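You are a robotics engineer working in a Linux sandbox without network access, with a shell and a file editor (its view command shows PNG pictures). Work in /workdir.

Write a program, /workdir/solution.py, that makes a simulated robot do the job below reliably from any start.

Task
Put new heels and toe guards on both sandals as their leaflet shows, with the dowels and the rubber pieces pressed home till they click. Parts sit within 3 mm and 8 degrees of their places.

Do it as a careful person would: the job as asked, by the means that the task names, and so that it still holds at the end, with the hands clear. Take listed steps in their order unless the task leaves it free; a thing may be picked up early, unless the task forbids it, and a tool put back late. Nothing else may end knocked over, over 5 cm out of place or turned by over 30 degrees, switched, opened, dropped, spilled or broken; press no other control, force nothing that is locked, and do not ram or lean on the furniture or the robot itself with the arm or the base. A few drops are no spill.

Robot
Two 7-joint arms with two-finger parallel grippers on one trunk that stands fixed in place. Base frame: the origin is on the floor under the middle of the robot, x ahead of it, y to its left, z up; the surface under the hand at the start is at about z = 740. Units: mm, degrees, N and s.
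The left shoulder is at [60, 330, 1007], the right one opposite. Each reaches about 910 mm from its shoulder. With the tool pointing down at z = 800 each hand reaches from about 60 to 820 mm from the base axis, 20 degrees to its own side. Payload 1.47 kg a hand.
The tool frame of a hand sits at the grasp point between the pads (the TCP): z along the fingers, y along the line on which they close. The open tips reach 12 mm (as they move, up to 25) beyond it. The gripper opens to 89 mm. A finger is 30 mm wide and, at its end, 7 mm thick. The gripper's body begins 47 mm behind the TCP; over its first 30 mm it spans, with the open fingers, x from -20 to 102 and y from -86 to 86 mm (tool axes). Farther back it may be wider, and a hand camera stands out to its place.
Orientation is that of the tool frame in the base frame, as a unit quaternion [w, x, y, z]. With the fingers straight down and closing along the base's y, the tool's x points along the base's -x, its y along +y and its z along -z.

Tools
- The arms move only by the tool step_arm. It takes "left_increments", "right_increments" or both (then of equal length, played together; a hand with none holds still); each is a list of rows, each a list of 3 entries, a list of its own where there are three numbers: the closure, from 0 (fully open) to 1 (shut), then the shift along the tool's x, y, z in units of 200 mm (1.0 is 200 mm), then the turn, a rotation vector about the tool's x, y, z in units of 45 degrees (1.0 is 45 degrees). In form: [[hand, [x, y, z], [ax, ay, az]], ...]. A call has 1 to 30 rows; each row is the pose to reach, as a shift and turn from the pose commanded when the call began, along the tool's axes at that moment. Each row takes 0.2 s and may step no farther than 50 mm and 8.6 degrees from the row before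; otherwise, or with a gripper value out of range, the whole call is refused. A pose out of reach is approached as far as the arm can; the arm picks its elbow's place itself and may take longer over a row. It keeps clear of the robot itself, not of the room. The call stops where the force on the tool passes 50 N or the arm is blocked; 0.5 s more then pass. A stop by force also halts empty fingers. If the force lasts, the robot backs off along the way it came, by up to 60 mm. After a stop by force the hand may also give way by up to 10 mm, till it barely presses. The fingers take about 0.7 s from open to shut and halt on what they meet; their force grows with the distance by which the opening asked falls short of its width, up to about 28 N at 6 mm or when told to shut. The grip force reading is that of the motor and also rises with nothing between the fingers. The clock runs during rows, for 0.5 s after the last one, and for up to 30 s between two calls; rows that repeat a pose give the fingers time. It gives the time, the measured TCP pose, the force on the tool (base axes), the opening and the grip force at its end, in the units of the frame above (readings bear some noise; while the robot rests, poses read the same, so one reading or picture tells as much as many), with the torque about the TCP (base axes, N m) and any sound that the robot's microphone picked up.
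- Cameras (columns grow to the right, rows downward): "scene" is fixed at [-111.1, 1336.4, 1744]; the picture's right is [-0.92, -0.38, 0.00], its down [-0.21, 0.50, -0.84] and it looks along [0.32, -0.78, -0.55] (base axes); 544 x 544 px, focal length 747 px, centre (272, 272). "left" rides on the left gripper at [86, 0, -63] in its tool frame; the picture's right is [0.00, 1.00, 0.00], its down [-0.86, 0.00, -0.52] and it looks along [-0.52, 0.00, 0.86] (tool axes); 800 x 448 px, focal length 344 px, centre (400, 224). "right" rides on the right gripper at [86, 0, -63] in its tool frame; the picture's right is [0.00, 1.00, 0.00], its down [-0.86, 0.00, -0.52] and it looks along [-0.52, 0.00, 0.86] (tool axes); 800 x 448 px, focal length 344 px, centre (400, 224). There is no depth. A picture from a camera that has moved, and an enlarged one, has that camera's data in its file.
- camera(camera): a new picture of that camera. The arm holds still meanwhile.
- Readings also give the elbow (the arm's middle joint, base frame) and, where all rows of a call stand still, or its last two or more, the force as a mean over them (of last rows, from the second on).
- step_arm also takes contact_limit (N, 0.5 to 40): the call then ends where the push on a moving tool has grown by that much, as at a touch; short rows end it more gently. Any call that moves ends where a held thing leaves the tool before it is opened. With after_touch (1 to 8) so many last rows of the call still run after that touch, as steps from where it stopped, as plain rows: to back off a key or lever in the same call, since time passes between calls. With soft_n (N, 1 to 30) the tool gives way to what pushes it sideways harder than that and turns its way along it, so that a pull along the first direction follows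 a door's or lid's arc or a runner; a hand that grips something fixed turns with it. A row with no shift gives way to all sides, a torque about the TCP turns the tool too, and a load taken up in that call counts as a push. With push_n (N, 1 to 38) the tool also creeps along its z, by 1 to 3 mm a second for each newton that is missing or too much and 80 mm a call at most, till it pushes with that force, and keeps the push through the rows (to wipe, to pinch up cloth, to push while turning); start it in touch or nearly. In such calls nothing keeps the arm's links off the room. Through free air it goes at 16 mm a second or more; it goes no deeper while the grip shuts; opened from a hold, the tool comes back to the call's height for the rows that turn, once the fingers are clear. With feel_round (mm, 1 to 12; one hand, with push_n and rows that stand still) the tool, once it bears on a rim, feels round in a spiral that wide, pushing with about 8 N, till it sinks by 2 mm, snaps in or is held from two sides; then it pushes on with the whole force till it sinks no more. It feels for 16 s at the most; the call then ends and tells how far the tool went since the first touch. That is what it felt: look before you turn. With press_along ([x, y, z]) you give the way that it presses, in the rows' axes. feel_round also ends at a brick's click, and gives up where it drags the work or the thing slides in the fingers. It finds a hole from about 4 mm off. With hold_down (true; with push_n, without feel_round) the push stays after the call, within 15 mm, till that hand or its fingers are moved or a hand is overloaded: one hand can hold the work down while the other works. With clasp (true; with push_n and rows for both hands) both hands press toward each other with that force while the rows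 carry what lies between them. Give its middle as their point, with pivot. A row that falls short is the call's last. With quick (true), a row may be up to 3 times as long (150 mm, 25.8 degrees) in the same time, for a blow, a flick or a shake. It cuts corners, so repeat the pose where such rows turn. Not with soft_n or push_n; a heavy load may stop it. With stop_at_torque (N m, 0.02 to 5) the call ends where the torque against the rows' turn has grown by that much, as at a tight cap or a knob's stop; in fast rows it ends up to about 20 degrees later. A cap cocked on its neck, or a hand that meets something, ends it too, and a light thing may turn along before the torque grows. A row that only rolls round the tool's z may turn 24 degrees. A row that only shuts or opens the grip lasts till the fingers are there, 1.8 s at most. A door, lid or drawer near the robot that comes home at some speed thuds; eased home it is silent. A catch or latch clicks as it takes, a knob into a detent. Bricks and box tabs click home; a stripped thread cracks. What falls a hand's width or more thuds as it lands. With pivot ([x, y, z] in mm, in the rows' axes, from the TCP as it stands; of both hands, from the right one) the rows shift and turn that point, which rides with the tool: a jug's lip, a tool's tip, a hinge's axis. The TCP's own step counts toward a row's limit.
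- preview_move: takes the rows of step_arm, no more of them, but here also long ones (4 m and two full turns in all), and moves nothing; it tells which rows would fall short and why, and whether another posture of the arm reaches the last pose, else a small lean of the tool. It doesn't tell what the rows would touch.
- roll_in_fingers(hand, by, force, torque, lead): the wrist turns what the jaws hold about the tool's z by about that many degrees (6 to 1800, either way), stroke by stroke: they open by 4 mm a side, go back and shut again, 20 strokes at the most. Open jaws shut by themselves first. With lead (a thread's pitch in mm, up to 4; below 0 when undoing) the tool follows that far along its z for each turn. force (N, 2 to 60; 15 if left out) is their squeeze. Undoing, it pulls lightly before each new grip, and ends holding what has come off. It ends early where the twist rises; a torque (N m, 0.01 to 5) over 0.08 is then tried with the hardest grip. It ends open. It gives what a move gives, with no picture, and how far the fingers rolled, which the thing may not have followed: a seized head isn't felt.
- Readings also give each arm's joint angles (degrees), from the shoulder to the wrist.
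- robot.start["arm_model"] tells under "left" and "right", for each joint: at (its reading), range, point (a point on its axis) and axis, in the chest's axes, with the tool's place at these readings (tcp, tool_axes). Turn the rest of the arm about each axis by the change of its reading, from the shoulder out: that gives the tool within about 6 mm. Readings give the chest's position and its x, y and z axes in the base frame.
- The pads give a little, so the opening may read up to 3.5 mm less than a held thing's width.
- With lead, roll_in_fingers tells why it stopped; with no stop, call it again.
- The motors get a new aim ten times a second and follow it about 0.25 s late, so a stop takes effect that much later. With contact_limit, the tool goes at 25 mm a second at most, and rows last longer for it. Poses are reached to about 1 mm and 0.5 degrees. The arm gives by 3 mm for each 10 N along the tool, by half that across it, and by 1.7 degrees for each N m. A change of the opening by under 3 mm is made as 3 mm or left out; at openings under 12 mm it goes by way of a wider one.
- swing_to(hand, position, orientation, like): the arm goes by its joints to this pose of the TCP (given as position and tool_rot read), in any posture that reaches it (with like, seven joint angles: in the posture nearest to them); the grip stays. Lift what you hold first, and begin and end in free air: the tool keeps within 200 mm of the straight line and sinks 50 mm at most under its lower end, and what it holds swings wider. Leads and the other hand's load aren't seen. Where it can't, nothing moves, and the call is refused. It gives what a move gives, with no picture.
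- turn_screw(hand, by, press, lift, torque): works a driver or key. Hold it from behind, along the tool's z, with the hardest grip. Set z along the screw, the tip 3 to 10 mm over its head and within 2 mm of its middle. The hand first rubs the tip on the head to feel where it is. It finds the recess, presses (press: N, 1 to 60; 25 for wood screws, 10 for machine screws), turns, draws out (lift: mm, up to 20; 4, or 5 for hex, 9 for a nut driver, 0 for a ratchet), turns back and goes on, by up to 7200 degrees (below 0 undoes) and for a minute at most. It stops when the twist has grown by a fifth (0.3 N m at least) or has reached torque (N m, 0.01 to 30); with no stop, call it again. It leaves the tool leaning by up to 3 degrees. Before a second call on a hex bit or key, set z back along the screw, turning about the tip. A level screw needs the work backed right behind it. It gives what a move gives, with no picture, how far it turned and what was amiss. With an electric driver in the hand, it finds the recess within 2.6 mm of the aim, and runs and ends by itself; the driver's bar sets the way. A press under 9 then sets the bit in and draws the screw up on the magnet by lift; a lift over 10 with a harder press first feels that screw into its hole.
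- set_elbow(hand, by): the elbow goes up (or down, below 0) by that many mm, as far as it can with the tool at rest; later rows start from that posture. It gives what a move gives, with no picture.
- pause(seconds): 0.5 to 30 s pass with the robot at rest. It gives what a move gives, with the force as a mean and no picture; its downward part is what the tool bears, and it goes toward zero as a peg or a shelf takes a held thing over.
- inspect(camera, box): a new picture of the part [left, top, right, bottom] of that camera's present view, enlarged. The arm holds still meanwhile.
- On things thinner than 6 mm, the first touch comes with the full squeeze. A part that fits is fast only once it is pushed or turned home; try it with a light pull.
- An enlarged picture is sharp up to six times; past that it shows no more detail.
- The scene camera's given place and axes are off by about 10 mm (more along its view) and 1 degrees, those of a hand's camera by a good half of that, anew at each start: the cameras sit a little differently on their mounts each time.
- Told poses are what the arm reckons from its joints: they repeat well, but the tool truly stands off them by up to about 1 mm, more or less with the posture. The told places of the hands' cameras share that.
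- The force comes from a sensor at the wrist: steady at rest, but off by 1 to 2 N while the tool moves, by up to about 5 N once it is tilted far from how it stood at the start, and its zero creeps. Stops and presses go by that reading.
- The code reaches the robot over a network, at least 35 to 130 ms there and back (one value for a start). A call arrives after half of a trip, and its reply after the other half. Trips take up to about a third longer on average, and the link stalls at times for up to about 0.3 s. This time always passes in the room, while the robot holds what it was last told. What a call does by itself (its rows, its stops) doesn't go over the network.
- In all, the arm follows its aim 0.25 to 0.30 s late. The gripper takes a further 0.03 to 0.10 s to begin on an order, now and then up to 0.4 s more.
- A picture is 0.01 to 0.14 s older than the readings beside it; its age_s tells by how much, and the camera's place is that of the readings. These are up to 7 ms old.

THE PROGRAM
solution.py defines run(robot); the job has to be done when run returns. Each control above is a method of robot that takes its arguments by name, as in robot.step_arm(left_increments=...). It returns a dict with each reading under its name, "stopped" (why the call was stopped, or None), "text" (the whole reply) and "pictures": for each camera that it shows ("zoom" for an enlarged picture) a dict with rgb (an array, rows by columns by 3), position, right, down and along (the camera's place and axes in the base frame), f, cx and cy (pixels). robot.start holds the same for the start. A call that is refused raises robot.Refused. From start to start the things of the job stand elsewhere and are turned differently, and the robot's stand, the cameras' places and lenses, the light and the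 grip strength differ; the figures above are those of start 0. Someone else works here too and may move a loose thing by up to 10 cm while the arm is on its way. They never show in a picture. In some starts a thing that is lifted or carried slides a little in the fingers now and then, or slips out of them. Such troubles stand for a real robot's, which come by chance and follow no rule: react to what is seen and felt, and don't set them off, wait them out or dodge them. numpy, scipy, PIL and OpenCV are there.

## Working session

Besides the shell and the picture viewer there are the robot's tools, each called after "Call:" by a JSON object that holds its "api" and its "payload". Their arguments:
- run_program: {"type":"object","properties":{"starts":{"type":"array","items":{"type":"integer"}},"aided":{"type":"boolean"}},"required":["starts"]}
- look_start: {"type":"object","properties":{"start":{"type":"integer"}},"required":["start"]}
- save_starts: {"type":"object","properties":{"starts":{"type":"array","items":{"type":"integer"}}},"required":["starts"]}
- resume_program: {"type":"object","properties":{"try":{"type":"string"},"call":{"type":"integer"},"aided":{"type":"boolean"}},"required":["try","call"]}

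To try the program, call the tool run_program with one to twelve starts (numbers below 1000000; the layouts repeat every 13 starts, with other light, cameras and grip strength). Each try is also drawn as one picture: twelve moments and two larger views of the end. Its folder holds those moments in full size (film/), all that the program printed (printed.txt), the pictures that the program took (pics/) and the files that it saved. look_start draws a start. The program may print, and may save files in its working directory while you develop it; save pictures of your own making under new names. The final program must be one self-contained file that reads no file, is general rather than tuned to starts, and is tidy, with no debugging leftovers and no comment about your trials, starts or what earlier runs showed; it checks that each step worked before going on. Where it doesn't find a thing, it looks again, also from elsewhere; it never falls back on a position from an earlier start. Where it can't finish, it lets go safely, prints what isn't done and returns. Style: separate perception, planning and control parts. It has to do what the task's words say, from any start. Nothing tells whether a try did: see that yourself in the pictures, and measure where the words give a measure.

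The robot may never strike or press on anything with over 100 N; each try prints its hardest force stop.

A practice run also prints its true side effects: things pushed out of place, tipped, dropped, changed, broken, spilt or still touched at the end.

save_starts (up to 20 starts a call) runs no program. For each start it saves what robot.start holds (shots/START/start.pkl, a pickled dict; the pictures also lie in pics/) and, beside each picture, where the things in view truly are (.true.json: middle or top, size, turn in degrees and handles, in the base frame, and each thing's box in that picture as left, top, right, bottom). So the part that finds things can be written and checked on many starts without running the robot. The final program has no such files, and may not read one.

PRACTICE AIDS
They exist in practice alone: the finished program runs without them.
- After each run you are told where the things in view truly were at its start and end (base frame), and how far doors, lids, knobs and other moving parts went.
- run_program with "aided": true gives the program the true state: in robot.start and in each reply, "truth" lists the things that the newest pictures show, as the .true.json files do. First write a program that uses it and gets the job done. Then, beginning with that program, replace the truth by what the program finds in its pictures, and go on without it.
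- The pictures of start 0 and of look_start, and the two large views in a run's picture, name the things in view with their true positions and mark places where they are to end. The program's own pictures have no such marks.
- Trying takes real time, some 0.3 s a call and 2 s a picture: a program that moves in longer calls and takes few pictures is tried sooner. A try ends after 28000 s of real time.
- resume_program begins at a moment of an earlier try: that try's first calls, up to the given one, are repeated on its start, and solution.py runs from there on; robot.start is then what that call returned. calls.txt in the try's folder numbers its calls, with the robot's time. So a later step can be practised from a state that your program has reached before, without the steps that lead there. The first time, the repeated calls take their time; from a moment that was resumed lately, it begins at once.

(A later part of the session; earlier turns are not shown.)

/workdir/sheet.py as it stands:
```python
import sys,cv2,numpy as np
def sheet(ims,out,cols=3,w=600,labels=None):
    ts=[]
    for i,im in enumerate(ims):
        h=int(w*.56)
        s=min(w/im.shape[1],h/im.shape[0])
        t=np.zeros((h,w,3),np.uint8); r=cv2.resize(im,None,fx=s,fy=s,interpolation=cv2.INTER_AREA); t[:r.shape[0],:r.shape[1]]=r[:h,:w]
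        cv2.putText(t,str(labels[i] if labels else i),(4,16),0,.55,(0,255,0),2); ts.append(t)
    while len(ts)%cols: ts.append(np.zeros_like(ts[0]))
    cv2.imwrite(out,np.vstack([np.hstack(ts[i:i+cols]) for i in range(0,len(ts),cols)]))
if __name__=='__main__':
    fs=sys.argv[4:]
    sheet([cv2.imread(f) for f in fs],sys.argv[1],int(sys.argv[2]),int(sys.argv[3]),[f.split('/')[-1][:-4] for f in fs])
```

View /workdir/pics/s.png

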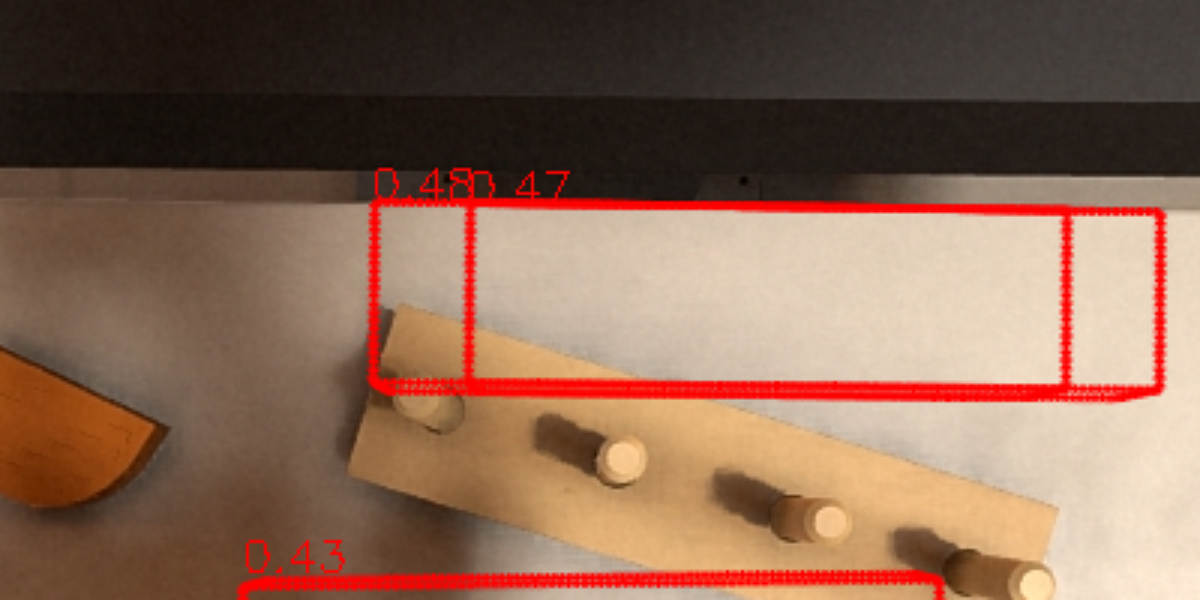

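```bash
cd /workdir && ls && cat build.py devtail.py off.py && wc -l src/*.py
```

```text
__pycache__
build.py
cal.pkl
calL.npy
calR.npy
devtail.py
off.py
old
pics
prog.py
rows.pkl
runs
sheet.py
shots
solution.py
src
start0
surv.pkl
t.py
t2.py
t3.py
t4.py
t5.py
t6.py
import sys,glob
parts=sorted(glob.glob('/workdir/src/[a-z]_*.py'))
text=''.join(open(p).read().rstrip('\n')+'\n\n' for p in parts).rstrip('\n')+'\n'
open('/workdir/prog.py','w').write(text)
if len(sys.argv)>1:
    text+='\n\n'+open('/workdir/devtail.py').read()
    for extra in sys.argv[2:]: text+='\n\n'+open(extra).read()
open('/workdir/solution.py','w').write(text)
print(len(text.splitlines()),'lines')
# ---- development only: records what happens
import pickle as _pickle, time as _time, traceback as _tb, sys as _sys
_LOG = {"calls": [], "views": [], "fits": []}
_TXT = open("trace.txt", "w")
def note(*a):
    print(*[np.round(x, 2).tolist() if isinstance(x, (np.ndarray, float, np.floating)) else x for x in a], file=_TXT); _TXT.flush()
def _six(p): return np.r_[place_of(p), rotation_vector(p)]
class _Rec:
    def __init__(s, robot):
        s._r = robot; s.start = robot.start; s.Refused = robot.Refused; s.n = 0; s.k = 0; s.truth = robot.start.get("truth")
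        for k, p in robot.start["pictures"].items(): p["n"] = 0; p["name"] = k; p["k"] = 0
        _LOG["rec"] = s
    def __getattr__(s, name):
        def call(**k):
            r = getattr(s._r, name)(**k); s.n += 1
            for kk, p in r.get("pictures", {}).items(): s.k += 1; p["n"] = s.n; p["name"] = kk; p["k"] = s.k
            if r.get("truth") is not None: s.truth = r["truth"]
            _LOG["calls"].append((s.n, name, k, {a: b for a, b in r.items() if a != "pictures"}))
            if name == "step_arm":
                h = "left" if "left_increments" in k else "right"
                ex = [l[:110] for l in r["text"].split("\n") if not l.startswith(("left", "right", "chest", "clock", "truth"))]
                note("   #%d" % s.n, h[0], len(k[h + "_increments"]), r["clock"], r[h + "_position"], "F", r[h + "_wrist_force"], "w", r[h + "_grip_width"], "j7", r[h + "_joint angles"][6], ex or "")
            else: note("   #%d" % s.n, name, k)
            return r
        return call
_view_init = View.__init__
def _vi(self, picture, tcp, opening, mount, *a):
    _view_init(self, picture, tcp, opening, mount, *a)
    self.n = len(_LOG["views"])
    _LOG["views"].append(dict(picture={k: v for k, v in picture.items() if k != "rgb"}, tcp=tcp, opening=opening, mount=mount,
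                              truth=_LOG["rec"].truth, caller=[f.name for f in _tb.extract_stack()[-6:-1]]))
View.__init__ = _vi
_fit_shape = fit_shape
def fit_shape(view, shape, pose, freedom, *a, **k):
    f = _fit_shape(view, shape, pose, freedom, *a, **k)
    pts = shape.edges(carry(inverse(f.pose), view.eye))[0]
    w = carry(f.pose, pts)
    _LOG["fits"].append(dict(view=view.n, start=pose, pose=f.pose, support=f.support, freedom=freedom, px=np.float32(view.project(w[view.shows(w)])),
                             caller=_sys._getframe(1).f_code.co_name))
    return f
_run = run
def run(robot):
    t = _time.time()
    try:
        (globals().get("experiment") or _run)(_Rec(robot))
    except Exception:
        _tb.print_exc(file=_sys.stdout)
    finally:
        _LOG["pictures"] = _LOG["rec"].k; n = _LOG.pop("rec").n
        _pickle.dump(_LOG, open("log.pkl", "wb"))
        print("calls", n, "real", round(_time.time() - t))
"""offline helpers"""
import pickle,glob,cv2,sys,numpy as np
sys.path.insert(0,'/workdir')
import prog as P
from sheet import sheet
np.set_printoptions(precision=2,suppress=True,linewidth=200)
class Run:
    def __init__(s,d):
        s.d=d=glob.glob(f'/workdir/runs/{d}')[0]; s.log=pickle.load(open(d+'/log.pkl','rb'))
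        fs=[f for f in glob.glob(d+'/pics/*.png') if not f.split('/')[-1].startswith('000')]
        fs.sort(key=lambda f:int(f.split('/')[-1].split('_')[0]))
        s.fs=fs[len(fs)-s.log['pictures']:]; s.n=len(s.log['views'])
    def file(s,i):
        p=s.log['views'][i]['picture']
        return s.fs[p['k']-1] if p['k'] else f"{s.d}/pics/000_{p['name']}.png"
    def view(s,i,mount=None):
        v=s.log['views'][i]; p=dict(v['picture'],rgb=cv2.imread(s.file(i))[...,::-1])
        w=P.View(p,v['tcp'],v['opening'],v['mount'] if mount is None else mount); w.truth=v['truth']; w.call=p['n']; w.caller=v['caller']
        return w
    def overlay(s,i,last=4,minsup=0):
        im=cv2.imread(s.file(i)); fits=[f for f in s.log['fits'] if f['view']==i and f['support']>=minsup][-last:]
        for f in fits:
            c=(0,255,0) if f['support']>.5 else (0,0,255)
            dots(im,f['px'],c)
            if len(f['px']): cv2.putText(im,'%.2f'%f['support'],tuple(int(x) for x in f['px'].min(0)),0,.5,c,1)
        return im
def dots(im,px,c=(0,255,0)):
    for u,v in px:
        if abs(u)<5000 and abs(v)<5000: cv2.circle(im,(int(round(u*8)),int(round(v*8))),7,c,-1,cv2.LINE_AA,3)
def draw(im,view,shape,pose,c=(0,255,0)):
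    w=P.carry(pose,shape.edges(P.carry(P.inverse(pose),view.eye))[0]); dots(im,view.project(w[view.shows(w)]),c)
def bgr(view): return np.ascontiguousarray(np.uint8(view.rgb[...,::-1]))
def six(p): return np.r_[P.place_of(p),P.rotation_vector(p)]
  328 src/a_geometry.py
  349 src/b_perception.py
  241 src/c_planning.py
  144 src/d_control.py
  252 src/e_job.py
 1314 total
```

```bash
cd /workdir && cat src/a_geometry.py
```

```text
"""Fits new heels and toe guards to the two sandals on the cobbler's stand.

The leaflet's order is kept: dowels, heel lifts, heel blocks, heel tips, toe guards.
Units are mm, degrees, N and s; a pose is a 4 x 4 matrix.
"""
from collections import namedtuple
from copy import copy
from functools import lru_cache
from itertools import product

import cv2
import numpy as np
from scipy import fft, ndimage
from scipy.optimize import least_squares
from scipy.spatial import ConvexHull
from scipy.spatial.transform import Rotation


class Trouble(Exception):
    """A step did not work out; it may be tried again."""


class Slipped(Trouble):
    """The thing in the hand has left it."""


# =============================================================================
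# Geometry
# =============================================================================

DOWN = np.diag([-1.0, 1.0, -1.0, 1.0])


def shift(x=0.0, y=0.0, z=0.0):
    pose = np.eye(4)
    pose[:3, 3] = x, y, z
    return pose


def turn(x=0.0, y=0.0, z=0.0):
    """The pose that turns by a rotation vector."""
    pose = np.eye(4)
    pose[:3, :3] = Rotation.from_rotvec([x, y, z], degrees=True).as_matrix()
    return pose


def offset(six):
    return shift(*six[:3]) @ turn(*six[3:])


def inverse(pose):
    return np.linalg.inv(pose)


def place_of(pose):
    return pose[:3, 3].copy()


def placed_at(pose, position):
    moved = pose.copy()
    moved[:3, 3] = position
    return moved


def rotation_vector(pose):
    return Rotation.from_matrix(pose[:3, :3]).as_rotvec(degrees=True)


def yaw_of(pose):
    return np.degrees(np.arctan2(pose[1, 0], pose[0, 0]))


def angle_between(a, b):
    return np.degrees(np.arctan2(np.linalg.norm(np.cross(a, b)), np.dot(a, b)))


def swing(a, b):
    """The rotation vector that takes direction a to direction b by the shortest way."""
    axis = np.cross(a, b)
    return axis / max(np.linalg.norm(axis), 1e-9) * angle_between(a, b)


def wrap(angle):
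    return (angle + 180.0) % 360.0 - 180.0


def carry(pose, points):
    return np.asarray(points, float) @ pose[:3, :3].T + pose[:3, 3]


def gap(a, b):
    """The level distance between two poses."""
    return float(np.linalg.norm(a[:2, 3] - b[:2, 3]))


def circle(radius, x=0.0, y=0.0, count=24):
    angles = np.arange(count) * 2 * np.pi / count
    return np.c_[x + radius * np.cos(angles), y + radius * np.sin(angles)]


def rectangle(x0, x1, y0, y1):
    return np.array([(x0, y0), (x1, y0), (x1, y1), (x0, y1)], float)


def at_height(outline, z):
    return np.c_[outline, np.full(len(outline), float(z))]


def box(x0, x1, y0, y1, z0, z1):
    outline = rectangle(x0, x1, y0, y1)
    return np.vstack([at_height(outline, z0), at_height(outline, z1)])


def along_line(corners, spacing, closed=True):
    """Evenly spread points on a polygon, and its direction at each."""
    path = np.vstack([corners, corners[:1]]) if closed else np.asarray(corners, float)
    sides = np.diff(path, axis=0)
    lengths = np.linalg.norm(sides, axis=1)
    ends = np.cumsum(lengths)
    count = max(int(round(ends[-1] / spacing)), 2)
    way = (np.arange(count) + 0.5) * ends[-1] / count
    side = np.searchsorted(ends, way)
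    directions = sides[side] / lengths[side, None]
    return path[side + 1] - directions * (ends[side] - way)[:, None], directions


def prism(outline, bottom, top):
    return np.vstack([at_height(outline, bottom), np.c_[outline, np.broadcast_to(top, len(outline))]])


def skin(corners, spacing):
    """Points spread over the surface of a convex body."""
    points = []
    for a, b, c in corners[ConvexHull(corners).simplices]:
        n = int(max(np.linalg.norm(b - a), np.linalg.norm(c - a), np.linalg.norm(c - b)) / spacing) + 1
        points += [a + (i * (b - a) + j * (c - a)) / n for i in range(n + 1) for j in range(n + 1 - i)]
    points = np.array(points)
    return points[np.unique(np.floor(points / (0.6 * spacing)), axis=0, return_index=True)[1]]


class Solid:
    """A convex body that the hand has to keep clear of and that the camera cannot see through."""

    def __init__(self, corners):
        planes = np.unique(ConvexHull(corners).equations.round(5), axis=0)
        self.normals, self.offsets = planes[:, :3], planes[:, 3]
        self.low, self.high = corners.min(0), corners.max(0)

    def distance(self, points, horizon=20.0):
        """How near the nearest of the points comes; below 0 if it is inside."""
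        near = points[np.all((points > self.low - horizon) & (points < self.high + horizon), axis=1)]
        return float((near @ self.normals.T + self.offsets).max(1).min(initial=horizon))

    def hides(self, eye, points):
        rates = (points - eye) @ self.normals.T
        cuts = -(self.normals @ eye + self.offsets) / np.where(rates == 0, 1e-9, rates)
        return np.where(rates < 0, cuts, 0).max(-1) < np.where(rates >= 0, cuts, 0.99).min(-1).clip(max=0.99)


# =============================================================================
# The hand, in the tool's axes
# =============================================================================

FULL_OPENING = 88.8
FINGER_HALF_WIDTH = 15.0
CAMERA_TILT = 31.1
# The camera as it should sit: the picture's right, its down, the line of sight, the place.
MOUNT = np.array([[0.0, -0.8562, -0.5167, 86.0],
                  [1.0, 0.0, 0.0, 0.0],
                  [0.0, -0.5167, 0.8562, -63.0],
                  [0.0, 0.0, 0.0, 1.0]])


def finger_reach(opening):
    """How far the finger tips stand beyond the TCP: they swing forward as they close."""
    return -30.0 + np.sqrt(55.0 ** 2 - (opening / 2 - 8.9) ** 2)


def finger_boxes(opening):
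    """The fingers as boxes (x0, x1, y0, y1, z0, z1)."""
    inner, tip = opening / 2, finger_reach(opening)
    boxes = [(-15, 15, inner, inner + 7, tip - 42, tip), (-12, 12, inner + 5, inner + 14, tip - 55, tip - 8)]
    return boxes + [(x0, x1, -y1, -y0, z0, z1) for x0, x1, y0, y1, z0, z1 in boxes]


@lru_cache(maxsize=None)
def hand_points(opening):
    """Points on the surface of the whole hand."""
    inner, tip = opening / 2, finger_reach(opening)
    link = np.vstack([box(-10, 10, inner + 5, inner + 22, tip - 50, tip - 38),
                      box(-8, 8, 20, min(inner + 52, 87), -75, -56)])
    body = np.vstack([box(-22, 22, -53, 53, -60, -47), box(-37, 37, -53, 53, -150, -140)])
    bodies = [link, link * (1, -1, 1), body, box(-58, -33, -16, 16, -125, -85), box(72, 113, -24, 24, -104, -64),
              box(30, 80, -10, 10, -135, -100), box(-52, 52, -52, 52, -300, -150)]
    return np.vstack([skin(box(*bounds), 4.0) for bounds in finger_boxes(opening)]
                     + [skin(corners, 9.0) for corners in bodies])


# =============================================================================
# The things of the job
#
# A part's origin lies in its underside, between its two holes; once it is in
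# place its x points to the sandal's toe. The stand's origin lies between the
# two heel seats, with the same axes.
# =============================================================================

class Shape:
    """Convex solids, and lines drawn on their faces, as a camera sees them."""

    def __init__(self, solids=(), lines=(), spacing=2.0):
        self.solids = [np.asarray(solid, float) for solid in solids]
        self.spacing = spacing
        self.lines = [(*along_line(corners, spacing * closeness, closed), np.array(normal, float))
                      for corners, normal, closed, closeness in lines]
        self.corners = np.vstack(self.solids or [points for points, _, _ in self.lines])
        self.middle = (self.corners.min(0) + self.corners.max(0)) / 2

    def edges(self, eye):
        """Points on the edges that show from the eye (in the shape's axes), and their directions."""
        seen = [(points, directions) for points, directions, normal in self.lines
                if np.dot(normal, eye - points[0]) > 0.15 * np.linalg.norm(eye - points[0])]
        for solid in self.solids:
            sight = turn(*swing([0, 0, 1], solid.mean(0) - eye))[:3, :3]
            rays = (solid - eye) @ sight
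            rim = cv2.convexHull(np.float32(1000 * rays[:, :2] / rays[:, 2:]), returnPoints=False)
            seen.append(along_line(solid[rim[:, 0]], self.spacing))
        return np.vstack([p for p, _ in seen]), np.vstack([d for _, d in seen])


def face_line(outline, z, facing=1, closed=True, closeness=1.0):
    return at_height(outline, z), (0, 0, facing), closed, closeness


def hole_lines(radius, half_spacing, z, facing=1):
    return [face_line(circle(radius, 0, side * half_spacing), z, facing, closeness=0.75) for side in (-1, 1)]


def heel_outline(scale):
    angles = np.radians(np.linspace(90, 270, 15))
    back = np.c_[-1.7 + 27.3 * np.cos(angles), 26.1 * np.sin(angles)]
    return scale * np.vstack([[(26.1, -25.0), (26.1, 25.0)], back])


def guard_outline(scale):
    half = np.array([(-10.6, 26.0), (2.0, 24.3), (8.0, 21.9), (13.2, 18.1), (17.5, 12.8), (20.4, 6.5)])
    return scale * np.vstack([half, [(21.4, 0.0)], half[::-1] * (1, -1)])


def slab(under, top, height, hole_radius, hole_y, through):
    lines = [face_line(under, 0, -1), face_line(top, height)] + hole_lines(hole_radius, hole_y, 0, -1)
    return Shape([np.vstack([at_height(under, 0), at_height(top, height)])],
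                 lines + (hole_lines(hole_radius, hole_y, height) if through else []))


def rod(profile, y=0.0):
    return np.vstack([at_height(circle(radius, 0, y), z) for z, radius in profile])


@lru_cache(maxsize=None)
def dowel_shape(hidden=0.0):
    """A dowel of which the lowest part is hidden in a hole."""
    foot = [(hidden, 5.0)] if hidden else [(0.0, 3.5), (1.5, 5.0)]
    lines = [face_line(circle(3.5), DOWEL_LENGTH)] + ([] if hidden else [face_line(circle(3.5), 0, -1)])
    return Shape([rod(foot + [(DOWEL_LENGTH - 1.5, 5.0), (DOWEL_LENGTH, 3.5)])], lines, spacing=1.2)


def sandal_solids(y):
    """A sandal on its last, filled out down to the table."""
    sections = [(28, 27, 0), (55, 27, 13), (80, 33, 30), (105, 42, 37), (135, 45, 37), (160, 41, 37), (185, 30, 37),
                (200, 19, 37), (209, 5, 37)]
    solids = [prism(heel_outline(1.05) + (0, y), -SEAT_HEIGHT, 0)]
    for stretch in (sections[0:2], sections[1:4], sections[3:]):
        rim = np.array([(x, y + side * half, z) for x, half, z in stretch for side in (1, -1)])
        solids.append(prism(rim[:, :2], -SEAT_HEIGHT, rim[:, 2]))
    return solids


TABLE_Z = 740.0
SEAT_HEIGHT = 75.0
SANDAL_Y = (60.0, -60.0)
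HOLE_Y = 11.0
PIN_Y, PIN_LENGTH = 12.0, 6.0
DOWEL_LENGTH = 56.0
RACK_FLOOR = 5.0
RACK_SLOTS = (-67.5, -22.5, 22.5, 67.5)
STAND_SOLIDS = ([box(-40, 131, -116, 116, -SEAT_HEIGHT, 8 - SEAT_HEIGHT)]
                + [solid for y in SANDAL_Y for solid in sandal_solids(y)])

# tint: red over green, green over blue and brightness, as logarithms and against the table.
# grip: how high over the underside the finger tips hold it. site: its x and z on the stand.
Kind = namedtuple("Kind", "name shape height tint grip site clicks")
DOWEL = Kind("dowel", dowel_shape(), DOWEL_LENGTH, (0.14, 0.27, -0.2), 37.0, (0.0, -12.0), True)
LIFT = Kind("heel lift", slab(heel_outline(1.01), heel_outline(1.0), 8.0, 5.5, HOLE_Y, True),
            8.0, (0.04, 0.12, 0.03), 1.5, (0.0, 0.0), False)
BLOCK = Kind("heel block", slab(heel_outline(1.0), heel_outline(0.895), 30.0, 5.5, HOLE_Y, True),
             30.0, (0.26, 0.13, -0.65), 11.0, (0.0, 8.0), False)
TIP = Kind("heel tip", slab(heel_outline(0.895), heel_outline(0.89), 10.0, 5.25, HOLE_Y, False),
           10.0, (0.0, -0.04, -1.25), 2.5, (0.0, 38.0), True)
GUARD = Kind("toe guard", slab(guard_outline(1.0), guard_outline(1.0), 10.0, 3.25, PIN_Y, False),
             10.0, (0.49, 0.93, -0.58), 2.5, (174.0, 37.0), True)
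RACK = Kind("dowel block", Shape([box(-85, 85, -22, 22, 0, 22)], [face_line(rectangle(-85, 85, -22, 22), 22)]),
            22.0, DOWEL.tint, None, None, False)
FLAT_KINDS = (LIFT, BLOCK, TIP, GUARD)

HOLE = Shape(lines=[face_line(circle(5.25), 0)], spacing=0.8)
HOLE_PLACES = np.array([(0.0, y + side * HOLE_Y, 0.0) for y in SANDAL_Y for side in (1, -1)])
HOLES = Shape(lines=[face_line(circle(5.25, 0, y), 0) for _, y, _ in HOLE_PLACES], spacing=1.5)
SEAT = Shape(lines=hole_lines(5.25, HOLE_Y, 0) + [face_line(heel_outline(1.015)[1:], 0, closed=False)])
PINS = Shape([rod([(0, 3.0), (PIN_LENGTH - 1, 3.0), (PIN_LENGTH, 2.0)], y) for y in (PIN_Y, -PIN_Y)],
             hole_lines(2.0, PIN_Y, PIN_LENGTH), spacing=0.8)
LEAFLET = Shape(lines=[(np.array([(141, 210, 265), (0, 210, 0), (0, -210, 0), (141, -210, 265)], float),
                        (-0.88, 0, 0.47), False, 1.0)], spacing=6.0)
LEAFLET_SOLID = np.array([(x, y, z) for x, z in ((-4, 0), (137, 268), (195, 0)) for y in (-214, 214)], float)


class Part:
    """A thing of the job and where it is believed to be."""

    def __init__(self, kind, pose):
        self.kind, self.pose = kind, pose

    @property
    def middle(self):
        return carry(self.pose, self.kind.shape.middle)

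    @property
    def solid(self):
        return Solid(carry(self.pose, self.kind.shape.corners))
```

```bash
cd /workdir && cat src/b_perception.py
```

```text
# =============================================================================
# Perception
# =============================================================================

Fit = namedtuple("Fit", "pose support")


class View:
    """A picture of a hand's camera, tied to the pose of the tool."""

    def __init__(self, picture, tcp, opening, mount):
        self.rgb = np.float32(picture["rgb"])
        self.focal = float(picture["f"])
        self.centre = np.array([picture["cx"], picture["cy"]], float) - 0.5
        axes = np.array([picture["right"], picture["down"], picture["along"]], float).T
        self.tool = shift(*tcp)
        self.tool[:3, :3] = Rotation.from_matrix(axes @ MOUNT[:3, :3].T).as_matrix()
        self.opening = opening
        self.camera = self.tool @ mount
        self.screens = []
        self._field = None

    @property
    def eye(self):
        return self.camera[:3, 3]

    def project(self, points):
        rays = (np.asarray(points, float) - self.eye) @ self.camera[:3, :3]
        return self.centre + self.focal * rays[..., :2] / np.maximum(rays[..., 2:], 1.0)

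    def pixel_size(self, point):
        return float(np.dot(point - self.eye, self.camera[:3, 2])) / self.focal

    def shows(self, points, margin=3.0):
        """Which points lie in the picture and are hidden neither by the fingers nor by the screens."""
        pixels = self.project(points)
        shown = np.all((pixels > margin) & (pixels < np.array(self.rgb.shape[1::-1]) - 1 - margin), axis=-1)
        to_tool = inverse(self.tool)
        eye = carry(to_tool, self.eye)
        rays = carry(to_tool, points) - eye
        rays[np.abs(rays) < 1e-6] = 1e-6
        for bounds in finger_boxes(self.opening + 1.0):
            cuts = (np.reshape(bounds, (3, 2)) - eye[:, None]) / rays[..., None]
            enter, leave = cuts.min(-1).max(-1), cuts.max(-1).min(-1)
            shown &= ~((enter < leave) & (enter < 0.99))
        for solid in self.screens:
            shown[shown] = ~solid.hides(self.eye, points[shown])
        return shown

    def behind(self, screens):
        """The same view, with the knowledge that these solids may stand in the way."""
        view = copy(self)
        view.screens = list(screens)
        return view

    def colours(self, points):
        return sample(self.rgb, self.project(points))

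    @property
    def field(self):
        if self._field is None:
            self._field = cv2.GaussianBlur(edge_field(self.rgb), (0, 0), 1.5)
        return self._field


def sample(image, pixels):
    """The image at pixel places of any array shape."""
    pixels = np.float32(pixels)
    flat = pixels.reshape(-1, 2)
    rows = np.resize(flat, (len(flat) // 1024 + 1, 1024, 2))
    values = cv2.remap(image, rows, None, cv2.INTER_LINEAR, borderMode=cv2.BORDER_REPLICATE)
    return values.reshape(-1, *image.shape[2:])[:len(flat)].reshape(*pixels.shape[:-1], *image.shape[2:])


def edge_field(rgb):
    """Sharp edges as unit vectors of twice their angle, whatever their contrast; soft shadows drop out."""
    levels = cv2.GaussianBlur(np.log(rgb + 16.0), (0, 0), 0.9)
    slopes = [cv2.Sobel(levels, cv2.CV_32F, dx, 1 - dx, scale=0.125) for dx in (1, 0)]
    gx, gy = [slope - 0.8 * cv2.GaussianBlur(slope, (0, 0), 3.0) for slope in slopes]
    power = (gx * gx + gy * gy).sum(2)
    peak = cv2.dilate(power, np.ones((5, 5), np.uint8))
    field = np.dstack([(gx * gx - gy * gy).sum(2), (2 * gx * gy).sum(2)])
    return field / (peak + 0.012 ** 2)[..., None]


def scan_plane(view, shape, z, area, yaws, cell=1.0):
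    """How well the shape's upper face, level at height z, matches at each place of the area and each yaw.

    The area is (x0, x1, y0, y1). Returns the scores [yaw, y, x] with the x and y of the grid.
    """
    points = np.vstack([p for p, _, normal in shape.lines if normal[2] > 0])[:, :2]
    directions = np.vstack([d for _, d, normal in shape.lines if normal[2] > 0])
    border = int(np.linalg.norm(points, axis=1).max() / cell) + 3
    xs = np.arange(area[0] - border * cell, area[1] + border * cell, cell)
    ys = np.arange(area[2] - border * cell, area[3] + border * cell, cell)
    plane = np.dstack([*np.meshgrid(xs, ys), np.full((len(ys), len(xs)), z)])
    pixels = view.project(plane)
    step = np.median(np.linalg.norm(np.diff(pixels, axis=0), axis=-1))
    smooth = cv2.GaussianBlur(view.rgb, (0, 0), 0.4 * step) if step > 1.3 else view.rgb
    field = edge_field(sample(smooth, pixels)) * view.shows(plane)[..., None]
    field = cv2.GaussianBlur(field, (0, 0), 1.0)
    size = [fft.next_fast_len(n) for n in field.shape[:2]]
    spectrum = fft.fft2(np.complex64(field[..., 0] + 1j * field[..., 1]), size)
    scores = []
    for yaw in yaws:
        spin = np.exp(1j * np.radians(yaw))
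        spots = (points[:, 0] + 1j * points[:, 1]) * spin / cell
        kernel = np.zeros(size, np.complex64)
        np.add.at(kernel, (np.rint(spots.imag).astype(int), np.rint(spots.real).astype(int)),
                  -((directions[:, 0] + 1j * directions[:, 1]) * spin) ** 2 / len(points))
        match = fft.ifft2(spectrum * np.conj(fft.fft2(kernel))).real
        scores.append(match[border:len(ys) - border, border:len(xs) - border])
    return np.array(scores), xs[border:-border], ys[border:-border]


def best_matches(scores, xs, ys, yaws, count, apart):
    """The highest peaks of a scan as (x, y, yaw, score)."""
    best = scores.max(0)
    window = 2 * int(apart / (xs[1] - xs[0])) + 1
    rows, columns = np.nonzero((best == ndimage.maximum_filter(best, window)) & (best > 0.05))
    order = np.argsort(-best[rows, columns])[:count]
    return [(xs[j], ys[i], yaws[scores[:, i, j].argmax()], best[i, j]) for i, j in zip(rows[order], columns[order])]


def match_poses(view, shape, poses):
    """How well the shape's edges match at each of many poses, all of which show it from much the same side."""
    poses = np.array(poses)
    points, directions = shape.edges(carry(inverse(poses[len(poses) // 2]), view.eye))
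    turns = poses[:, :3, :3].transpose(0, 2, 1)
    world = points @ turns + poses[:, None, :3, 3]
    pixels = view.project(world)
    dx, dy = np.moveaxis(view.project(world + 0.1 * directions @ turns) - pixels, -1, 0)
    field = sample(view.field, pixels)
    agreement = (field[..., 0] * (dy * dy - dx * dx) - field[..., 1] * 2 * dx * dy) / (dx * dx + dy * dy + 1e-12)
    return (agreement * view.shows(world)).mean(1)


def edge_offsets(view, pixels, normals, reach, spread):
    """For each pixel, how far along its normal the likeliest edge lies, and how sure that is."""
    steps = np.arange(-np.ceil(reach) - 2, np.ceil(reach) + 2.1, 0.5)
    tangents = normals[:, ::-1] * (1, -1)
    line = pixels[:, None] + steps[:, None] * normals[:, None]
    profile = sum(sample(view.rgb, line + side * tangents[:, None]) for side in (-1.5, -0.5, 0.5, 1.5)) / 4
    slope = 2 * ndimage.gaussian_filter1d(profile, 1.6, axis=1, order=1)
    contrast = np.linalg.norm(slope, axis=2)
    strength = contrast / (ndimage.uniform_filter1d(profile.mean(2), 7, axis=1) + 25.0)
    middle = contrast[:, 1:-1]
    peaks = (middle >= contrast[:, :-2]) & (middle > contrast[:, 2:])
    bend = np.minimum(contrast[:, :-2] - 2 * middle + contrast[:, 2:], -1e-6)
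    places = steps[1:-1] + 0.25 * np.clip((contrast[:, :-2] - contrast[:, 2:]) / bend, -1, 1)
    strength = strength[:, 1:-1]
    sureness = peaks * strength ** 2 / (strength ** 2 + 0.02 ** 2) * np.exp(-0.5 * (places / spread) ** 2)
    rows, choice = np.arange(len(pixels)), (sureness * strength ** 0.3).argmax(1)
    return places[rows, choice], sureness[rows, choice]


def visible_edges(view, shape, pose):
    """The shape's edge points that show in the view (own axes), their pixels and their normals there."""
    points, directions = shape.edges(carry(inverse(pose), view.eye))
    world = carry(pose, points)
    shown = view.shows(world)
    pixels = view.project(world[shown])
    tangents = view.project(carry(pose, points[shown] + 0.1 * directions[shown])) - pixels
    normals = tangents[:, ::-1] * (1, -1) / (np.linalg.norm(tangents, axis=1, keepdims=True) + 1e-9)
    return points[shown], pixels, normals, shown.mean()


def fit_shape(view, shape, pose, freedom, reach=3.0):
    """Moves the shape onto the edges of the picture.

    freedom tells how far it is likely to be off along and about each of its own axes. The support is the
    share of its edges that the picture bears out.
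    """
    freedom = np.asarray(freedom, float)
    free = np.nonzero(freedom)[0]
    change = np.zeros(6)
    size = view.pixel_size(carry(pose, shape.middle))
    if size <= 0:
        return Fit(pose, 0.0)
    finest = max(0.25 / size, 0.8)
    for spread in list(np.geomspace(max(reach / size, finest), finest, 6)) + [finest] * 2:
        points, pixels, normals, share = visible_edges(view, shape, pose @ offset(change))
        if share < 0.3:
            return Fit(pose, 0.0)
        places, sureness = edge_offsets(view, pixels, normals, 2 * spread, spread)
        if len(free):
            nudged = [view.project(carry(pose @ offset(change + 0.01 * np.eye(6)[k]), points)) for k in free]
            slopes = np.stack([((other - pixels) * normals).sum(1) / 0.01 for other in nudged], 1)
            weights = sureness / (1.5 * spread) ** 2
            normal = slopes.T @ (weights[:, None] * slopes) + np.diag(freedom[free] ** -2.0)
            change[free] += np.linalg.solve(normal, slopes.T @ (weights * places) - change[free] / freedom[free] ** 2)
    return Fit(pose @ offset(change), float(sureness.mean()) * min(1.0, share / 0.6))


def find_stand(view, table_z):
    """The stand's pose from the two heel seats, which lie side by side; None if they do not show."""
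    z = table_z + SEAT_HEIGHT
    yaws = np.arange(-40, 41, 4.0)
    scores, xs, ys = scan_plane(view, SEAT, z, (150, 750, -400, 400), yaws, cell=1.25)
    for k, yaw in enumerate(yaws):
        loose = ndimage.maximum_filter(scores[k], 5)
        across = np.array([np.cos(np.radians(yaw)), -np.sin(np.radians(yaw))]) * SANDAL_Y[0] / 1.25
        scores[k] = np.minimum(*[ndimage.shift(loose, side * across, order=1) for side in (1, -1)])
    for x, y, yaw, _ in best_matches(scores, xs, ys, yaws, 3, 20.0):
        fit = fit_shape(view, HOLES, shift(x, y, z) @ turn(z=yaw), (4, 4, 6, 0, 0, 3), reach=3.0)
        if fit.support > 0.5:
            return fit.pose
    return None


def find_holes(view, stand, leeway):
    """The pixels of those heel holes that show clearly, by their numbers."""
    yaws = [yaw_of(stand)]
    sight = place_of(stand) - view.eye
    matches = []
    for scale in np.arange(0.86, 1.15, 0.02):
        x, y, z = view.eye + scale * sight
        scan = scan_plane(view, HOLES, z, (x - leeway, x + leeway, y - leeway, y + leeway), yaws)
        matches += [(score, x, y, z) for x, y, _, score in best_matches(*scan, yaws, 1, leeway)]
    if not matches:
        return {}
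    row = fit_shape(view, HOLES, placed_at(stand, max(matches)[1:]), (3, 3, 6, 2, 0, 2), reach=2.5).pose
    found = {}
    for number, place in enumerate(HOLE_PLACES):
        hole = fit_shape(view, HOLE, row @ shift(*place), (1, 1, 0, 0, 0, 0), reach=0.8)
        if hole.support > 0.65 and view.shows(carry(hole.pose, HOLE.corners)).all():
            found[number] = view.project(place_of(hole.pose))
    return found if len(found) >= 3 else {}


def calibrate(sightings, stand):
    """The camera's true mount and the stand's pose that best explain the holes seen from many sides.

    Returns them with the remaining misfit in mm.
    """
    def unpack(values):
        return MOUNT @ offset(values[:6]), stand @ shift(*values[6:9]) @ turn(z=values[9])

    def misfits(values):
        mount, pose = unpack(values)
        errors = []
        for view, holes in sightings:
            view.camera = view.tool @ mount
            for number, pixel in holes.items():
                point = carry(pose, HOLE_PLACES[number])
                errors.extend((view.project(point) - pixel) * view.pixel_size(point))
        return np.r_[errors, 0.25 * values / (8, 8, 12, 0.8, 0.8, 0.8, 15, 15, 15, 5)]

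    result = least_squares(misfits, np.zeros(10), loss="soft_l1", f_scale=0.3)
    return (*unpack(result.x), float(np.sqrt(np.mean(misfits(result.x)[:-10] ** 2))))



def find_leaflet(views, stand):
    """The middle of the foot of the leaflet, which leans behind the stand."""
    poses = [stand @ shift(x, y, -SEAT_HEIGHT) @ turn(z=yaw)
             for x in range(210, 312, 4) for y in range(-120, 121, 4) for yaw in (-4, -2, 0, 2, 4)]
    return poses[int(np.argmax(sum(match_poses(view, LEAFLET, poses) for view in views)))]


def find_tape(view, stand):
    """The y, on the stand's axes, of the blue tape beyond which someone else works; None if there is none."""
    ys = np.arange(150.0, 400.0, 2.0)
    points = carry(stand, np.dstack([*np.meshgrid(np.arange(-150.0, 200.0, 10.0), ys), np.full((len(ys), 35), -SEAT_HEIGHT)]))
    colours = view.colours(points)
    blue = ((colours[..., 2] > 1.15 * colours[..., 0] + 10) & view.shows(points)).mean(1) > 0.5
    return float(np.median(ys[blue])) if blue.any() else None


def tint_of(view, kind, pose):
    """The colour of a part against what lies round it."""
    corners = kind.shape.corners
    rim = along_line(corners[corners[:, 2] == kind.height], 3.0)[0]
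    inside = carry(pose, rim.mean(0) + 0.8 * (rim - rim.mean(0)))
    middle = carry(pose, kind.shape.middle)
    around = at_height(circle(np.ptp(corners, axis=0).max() * 0.85, *middle[:2], 48), carry(pose, corners)[:, 2].min())
    inside, around = inside[view.shows(inside)], around[view.shows(around)]
    if min(len(inside), len(around)) < 5:
        return np.full(3, np.inf)
    red, green, blue = np.log((np.median(view.colours(inside), 0) + 8) / (np.median(view.colours(around), 0) + 8))
    return np.array([red - green, green - blue, (red + green + blue) / 3])


def has_colour(view, kind, pose):
    tint = tint_of(view, kind, pose)
    odds = {other.name: np.linalg.norm((tint - other.tint) / (0.1, 0.12, 0.45)) for other in FLAT_KINDS + (kind,)}
    return odds[kind.name] < 3.5 and odds[kind.name] == min(odds.values())


def best_fit(view, shape, poses, freedom, reach):
    return max((fit_shape(view, shape, pose, freedom, reach) for pose in poses), key=lambda fit: fit.support)


def refit_loose(view, kind, pose):
    """The fit of a part that lies on the table near the pose; shadows along its rim may mislead a single try."""
    starts = [shift(x, y) @ pose for x, y in ((0, 0), (2, 0), (-2, 0), (0, 2), (0, -2))]
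    return best_fit(view, kind.shape, starts, (3, 3, 0, 0, 0, 5), reach=2.0)


def find_loose(view, kind, table_z, area, screens):
    """Fits of the parts of this kind that lie right side up in the area, the best first."""
    yaws = np.arange(0.0, 180.0, 2.5) if kind is RACK else np.arange(0.0, 360.0, 7.5)
    scan = scan_plane(view, kind.shape, table_z + kind.height, area, yaws, cell=1.25)
    view = view.behind(screens)
    fits = []
    for x, y, yaw, _ in best_matches(*scan, yaws, 8, 12.0):
        fit = fit_shape(view, kind.shape, shift(x, y, table_z) @ turn(z=yaw), (3, 3, 0, 0, 0, 5), reach=2.5)
        if fit.support > 0.45 and has_colour(view, kind, fit.pose):
            fits.append(refit_loose(view, kind, fit.pose))
    fits = sorted((fit for fit in fits if fit.support > 0.7), key=lambda fit: -fit.support)
    return [fit for k, fit in enumerate(fits) if all(gap(fit.pose, other.pose) > 25 for other in fits[:k])]


def fit_standing_dowel(view, pose, hidden, leeway):
    """The fit of a dowel whose foot is hidden in a hole at the pose and whose top may lean by so many mm."""
    shape, lean = dowel_shape(hidden), np.degrees(leeway / DOWEL_LENGTH)
    poses = [pose @ turn(x, y) for x, y in product(np.linspace(-lean, lean, 9), repeat=2)]
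    start = poses[int(match_poses(view, shape, poses).argmax())]
    return fit_shape(view, shape, start, (0.5, 0.5, 0.5, 2, 2, 0), reach=1.0)


def find_dowels(view, rack):
    """The dowels that stand in the rack."""
    slots = [rack @ shift(x, 0, RACK_FLOOR) for x in RACK_SLOTS]
    return [fit_standing_dowel(view, slot, RACK.height - RACK_FLOOR, 3.0) for slot in slots]


def fit_held(view, kind, held):
    """The pose, in the tool's axes, of the part in the fingers."""
    fit = fit_shape(view, kind.shape, view.tool @ held, (2, 2, 0.5, 1, 1, 0 if kind is DOWEL else 3), reach=2.5)
    return Fit(inverse(view.tool) @ fit.pose, fit.support)


def fit_hole(view, site):
    """The pose of a dowel in the heel hole that lies near the site."""
    mouth = shift(z=-DOWEL.site[1])
    fit = fit_shape(view, HOLE, site @ mouth, (2, 2, 0, 0, 0, 0), reach=2.0)
    return Fit(fit.pose @ inverse(mouth), fit.support)


def fit_pins(view, site):
    poses = [site @ shift(x, y) for x, y in product(np.arange(-5.0, 5.1), repeat=2)]
    start = poses[int(match_poses(view, PINS, poses).argmax())]
    return fit_shape(view, PINS, start, (2, 2, 0, 0, 0, 1.5), reach=1.0)


def top_of(dowel):
    return carry(dowel, (0, 0, DOWEL_LENGTH))
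```

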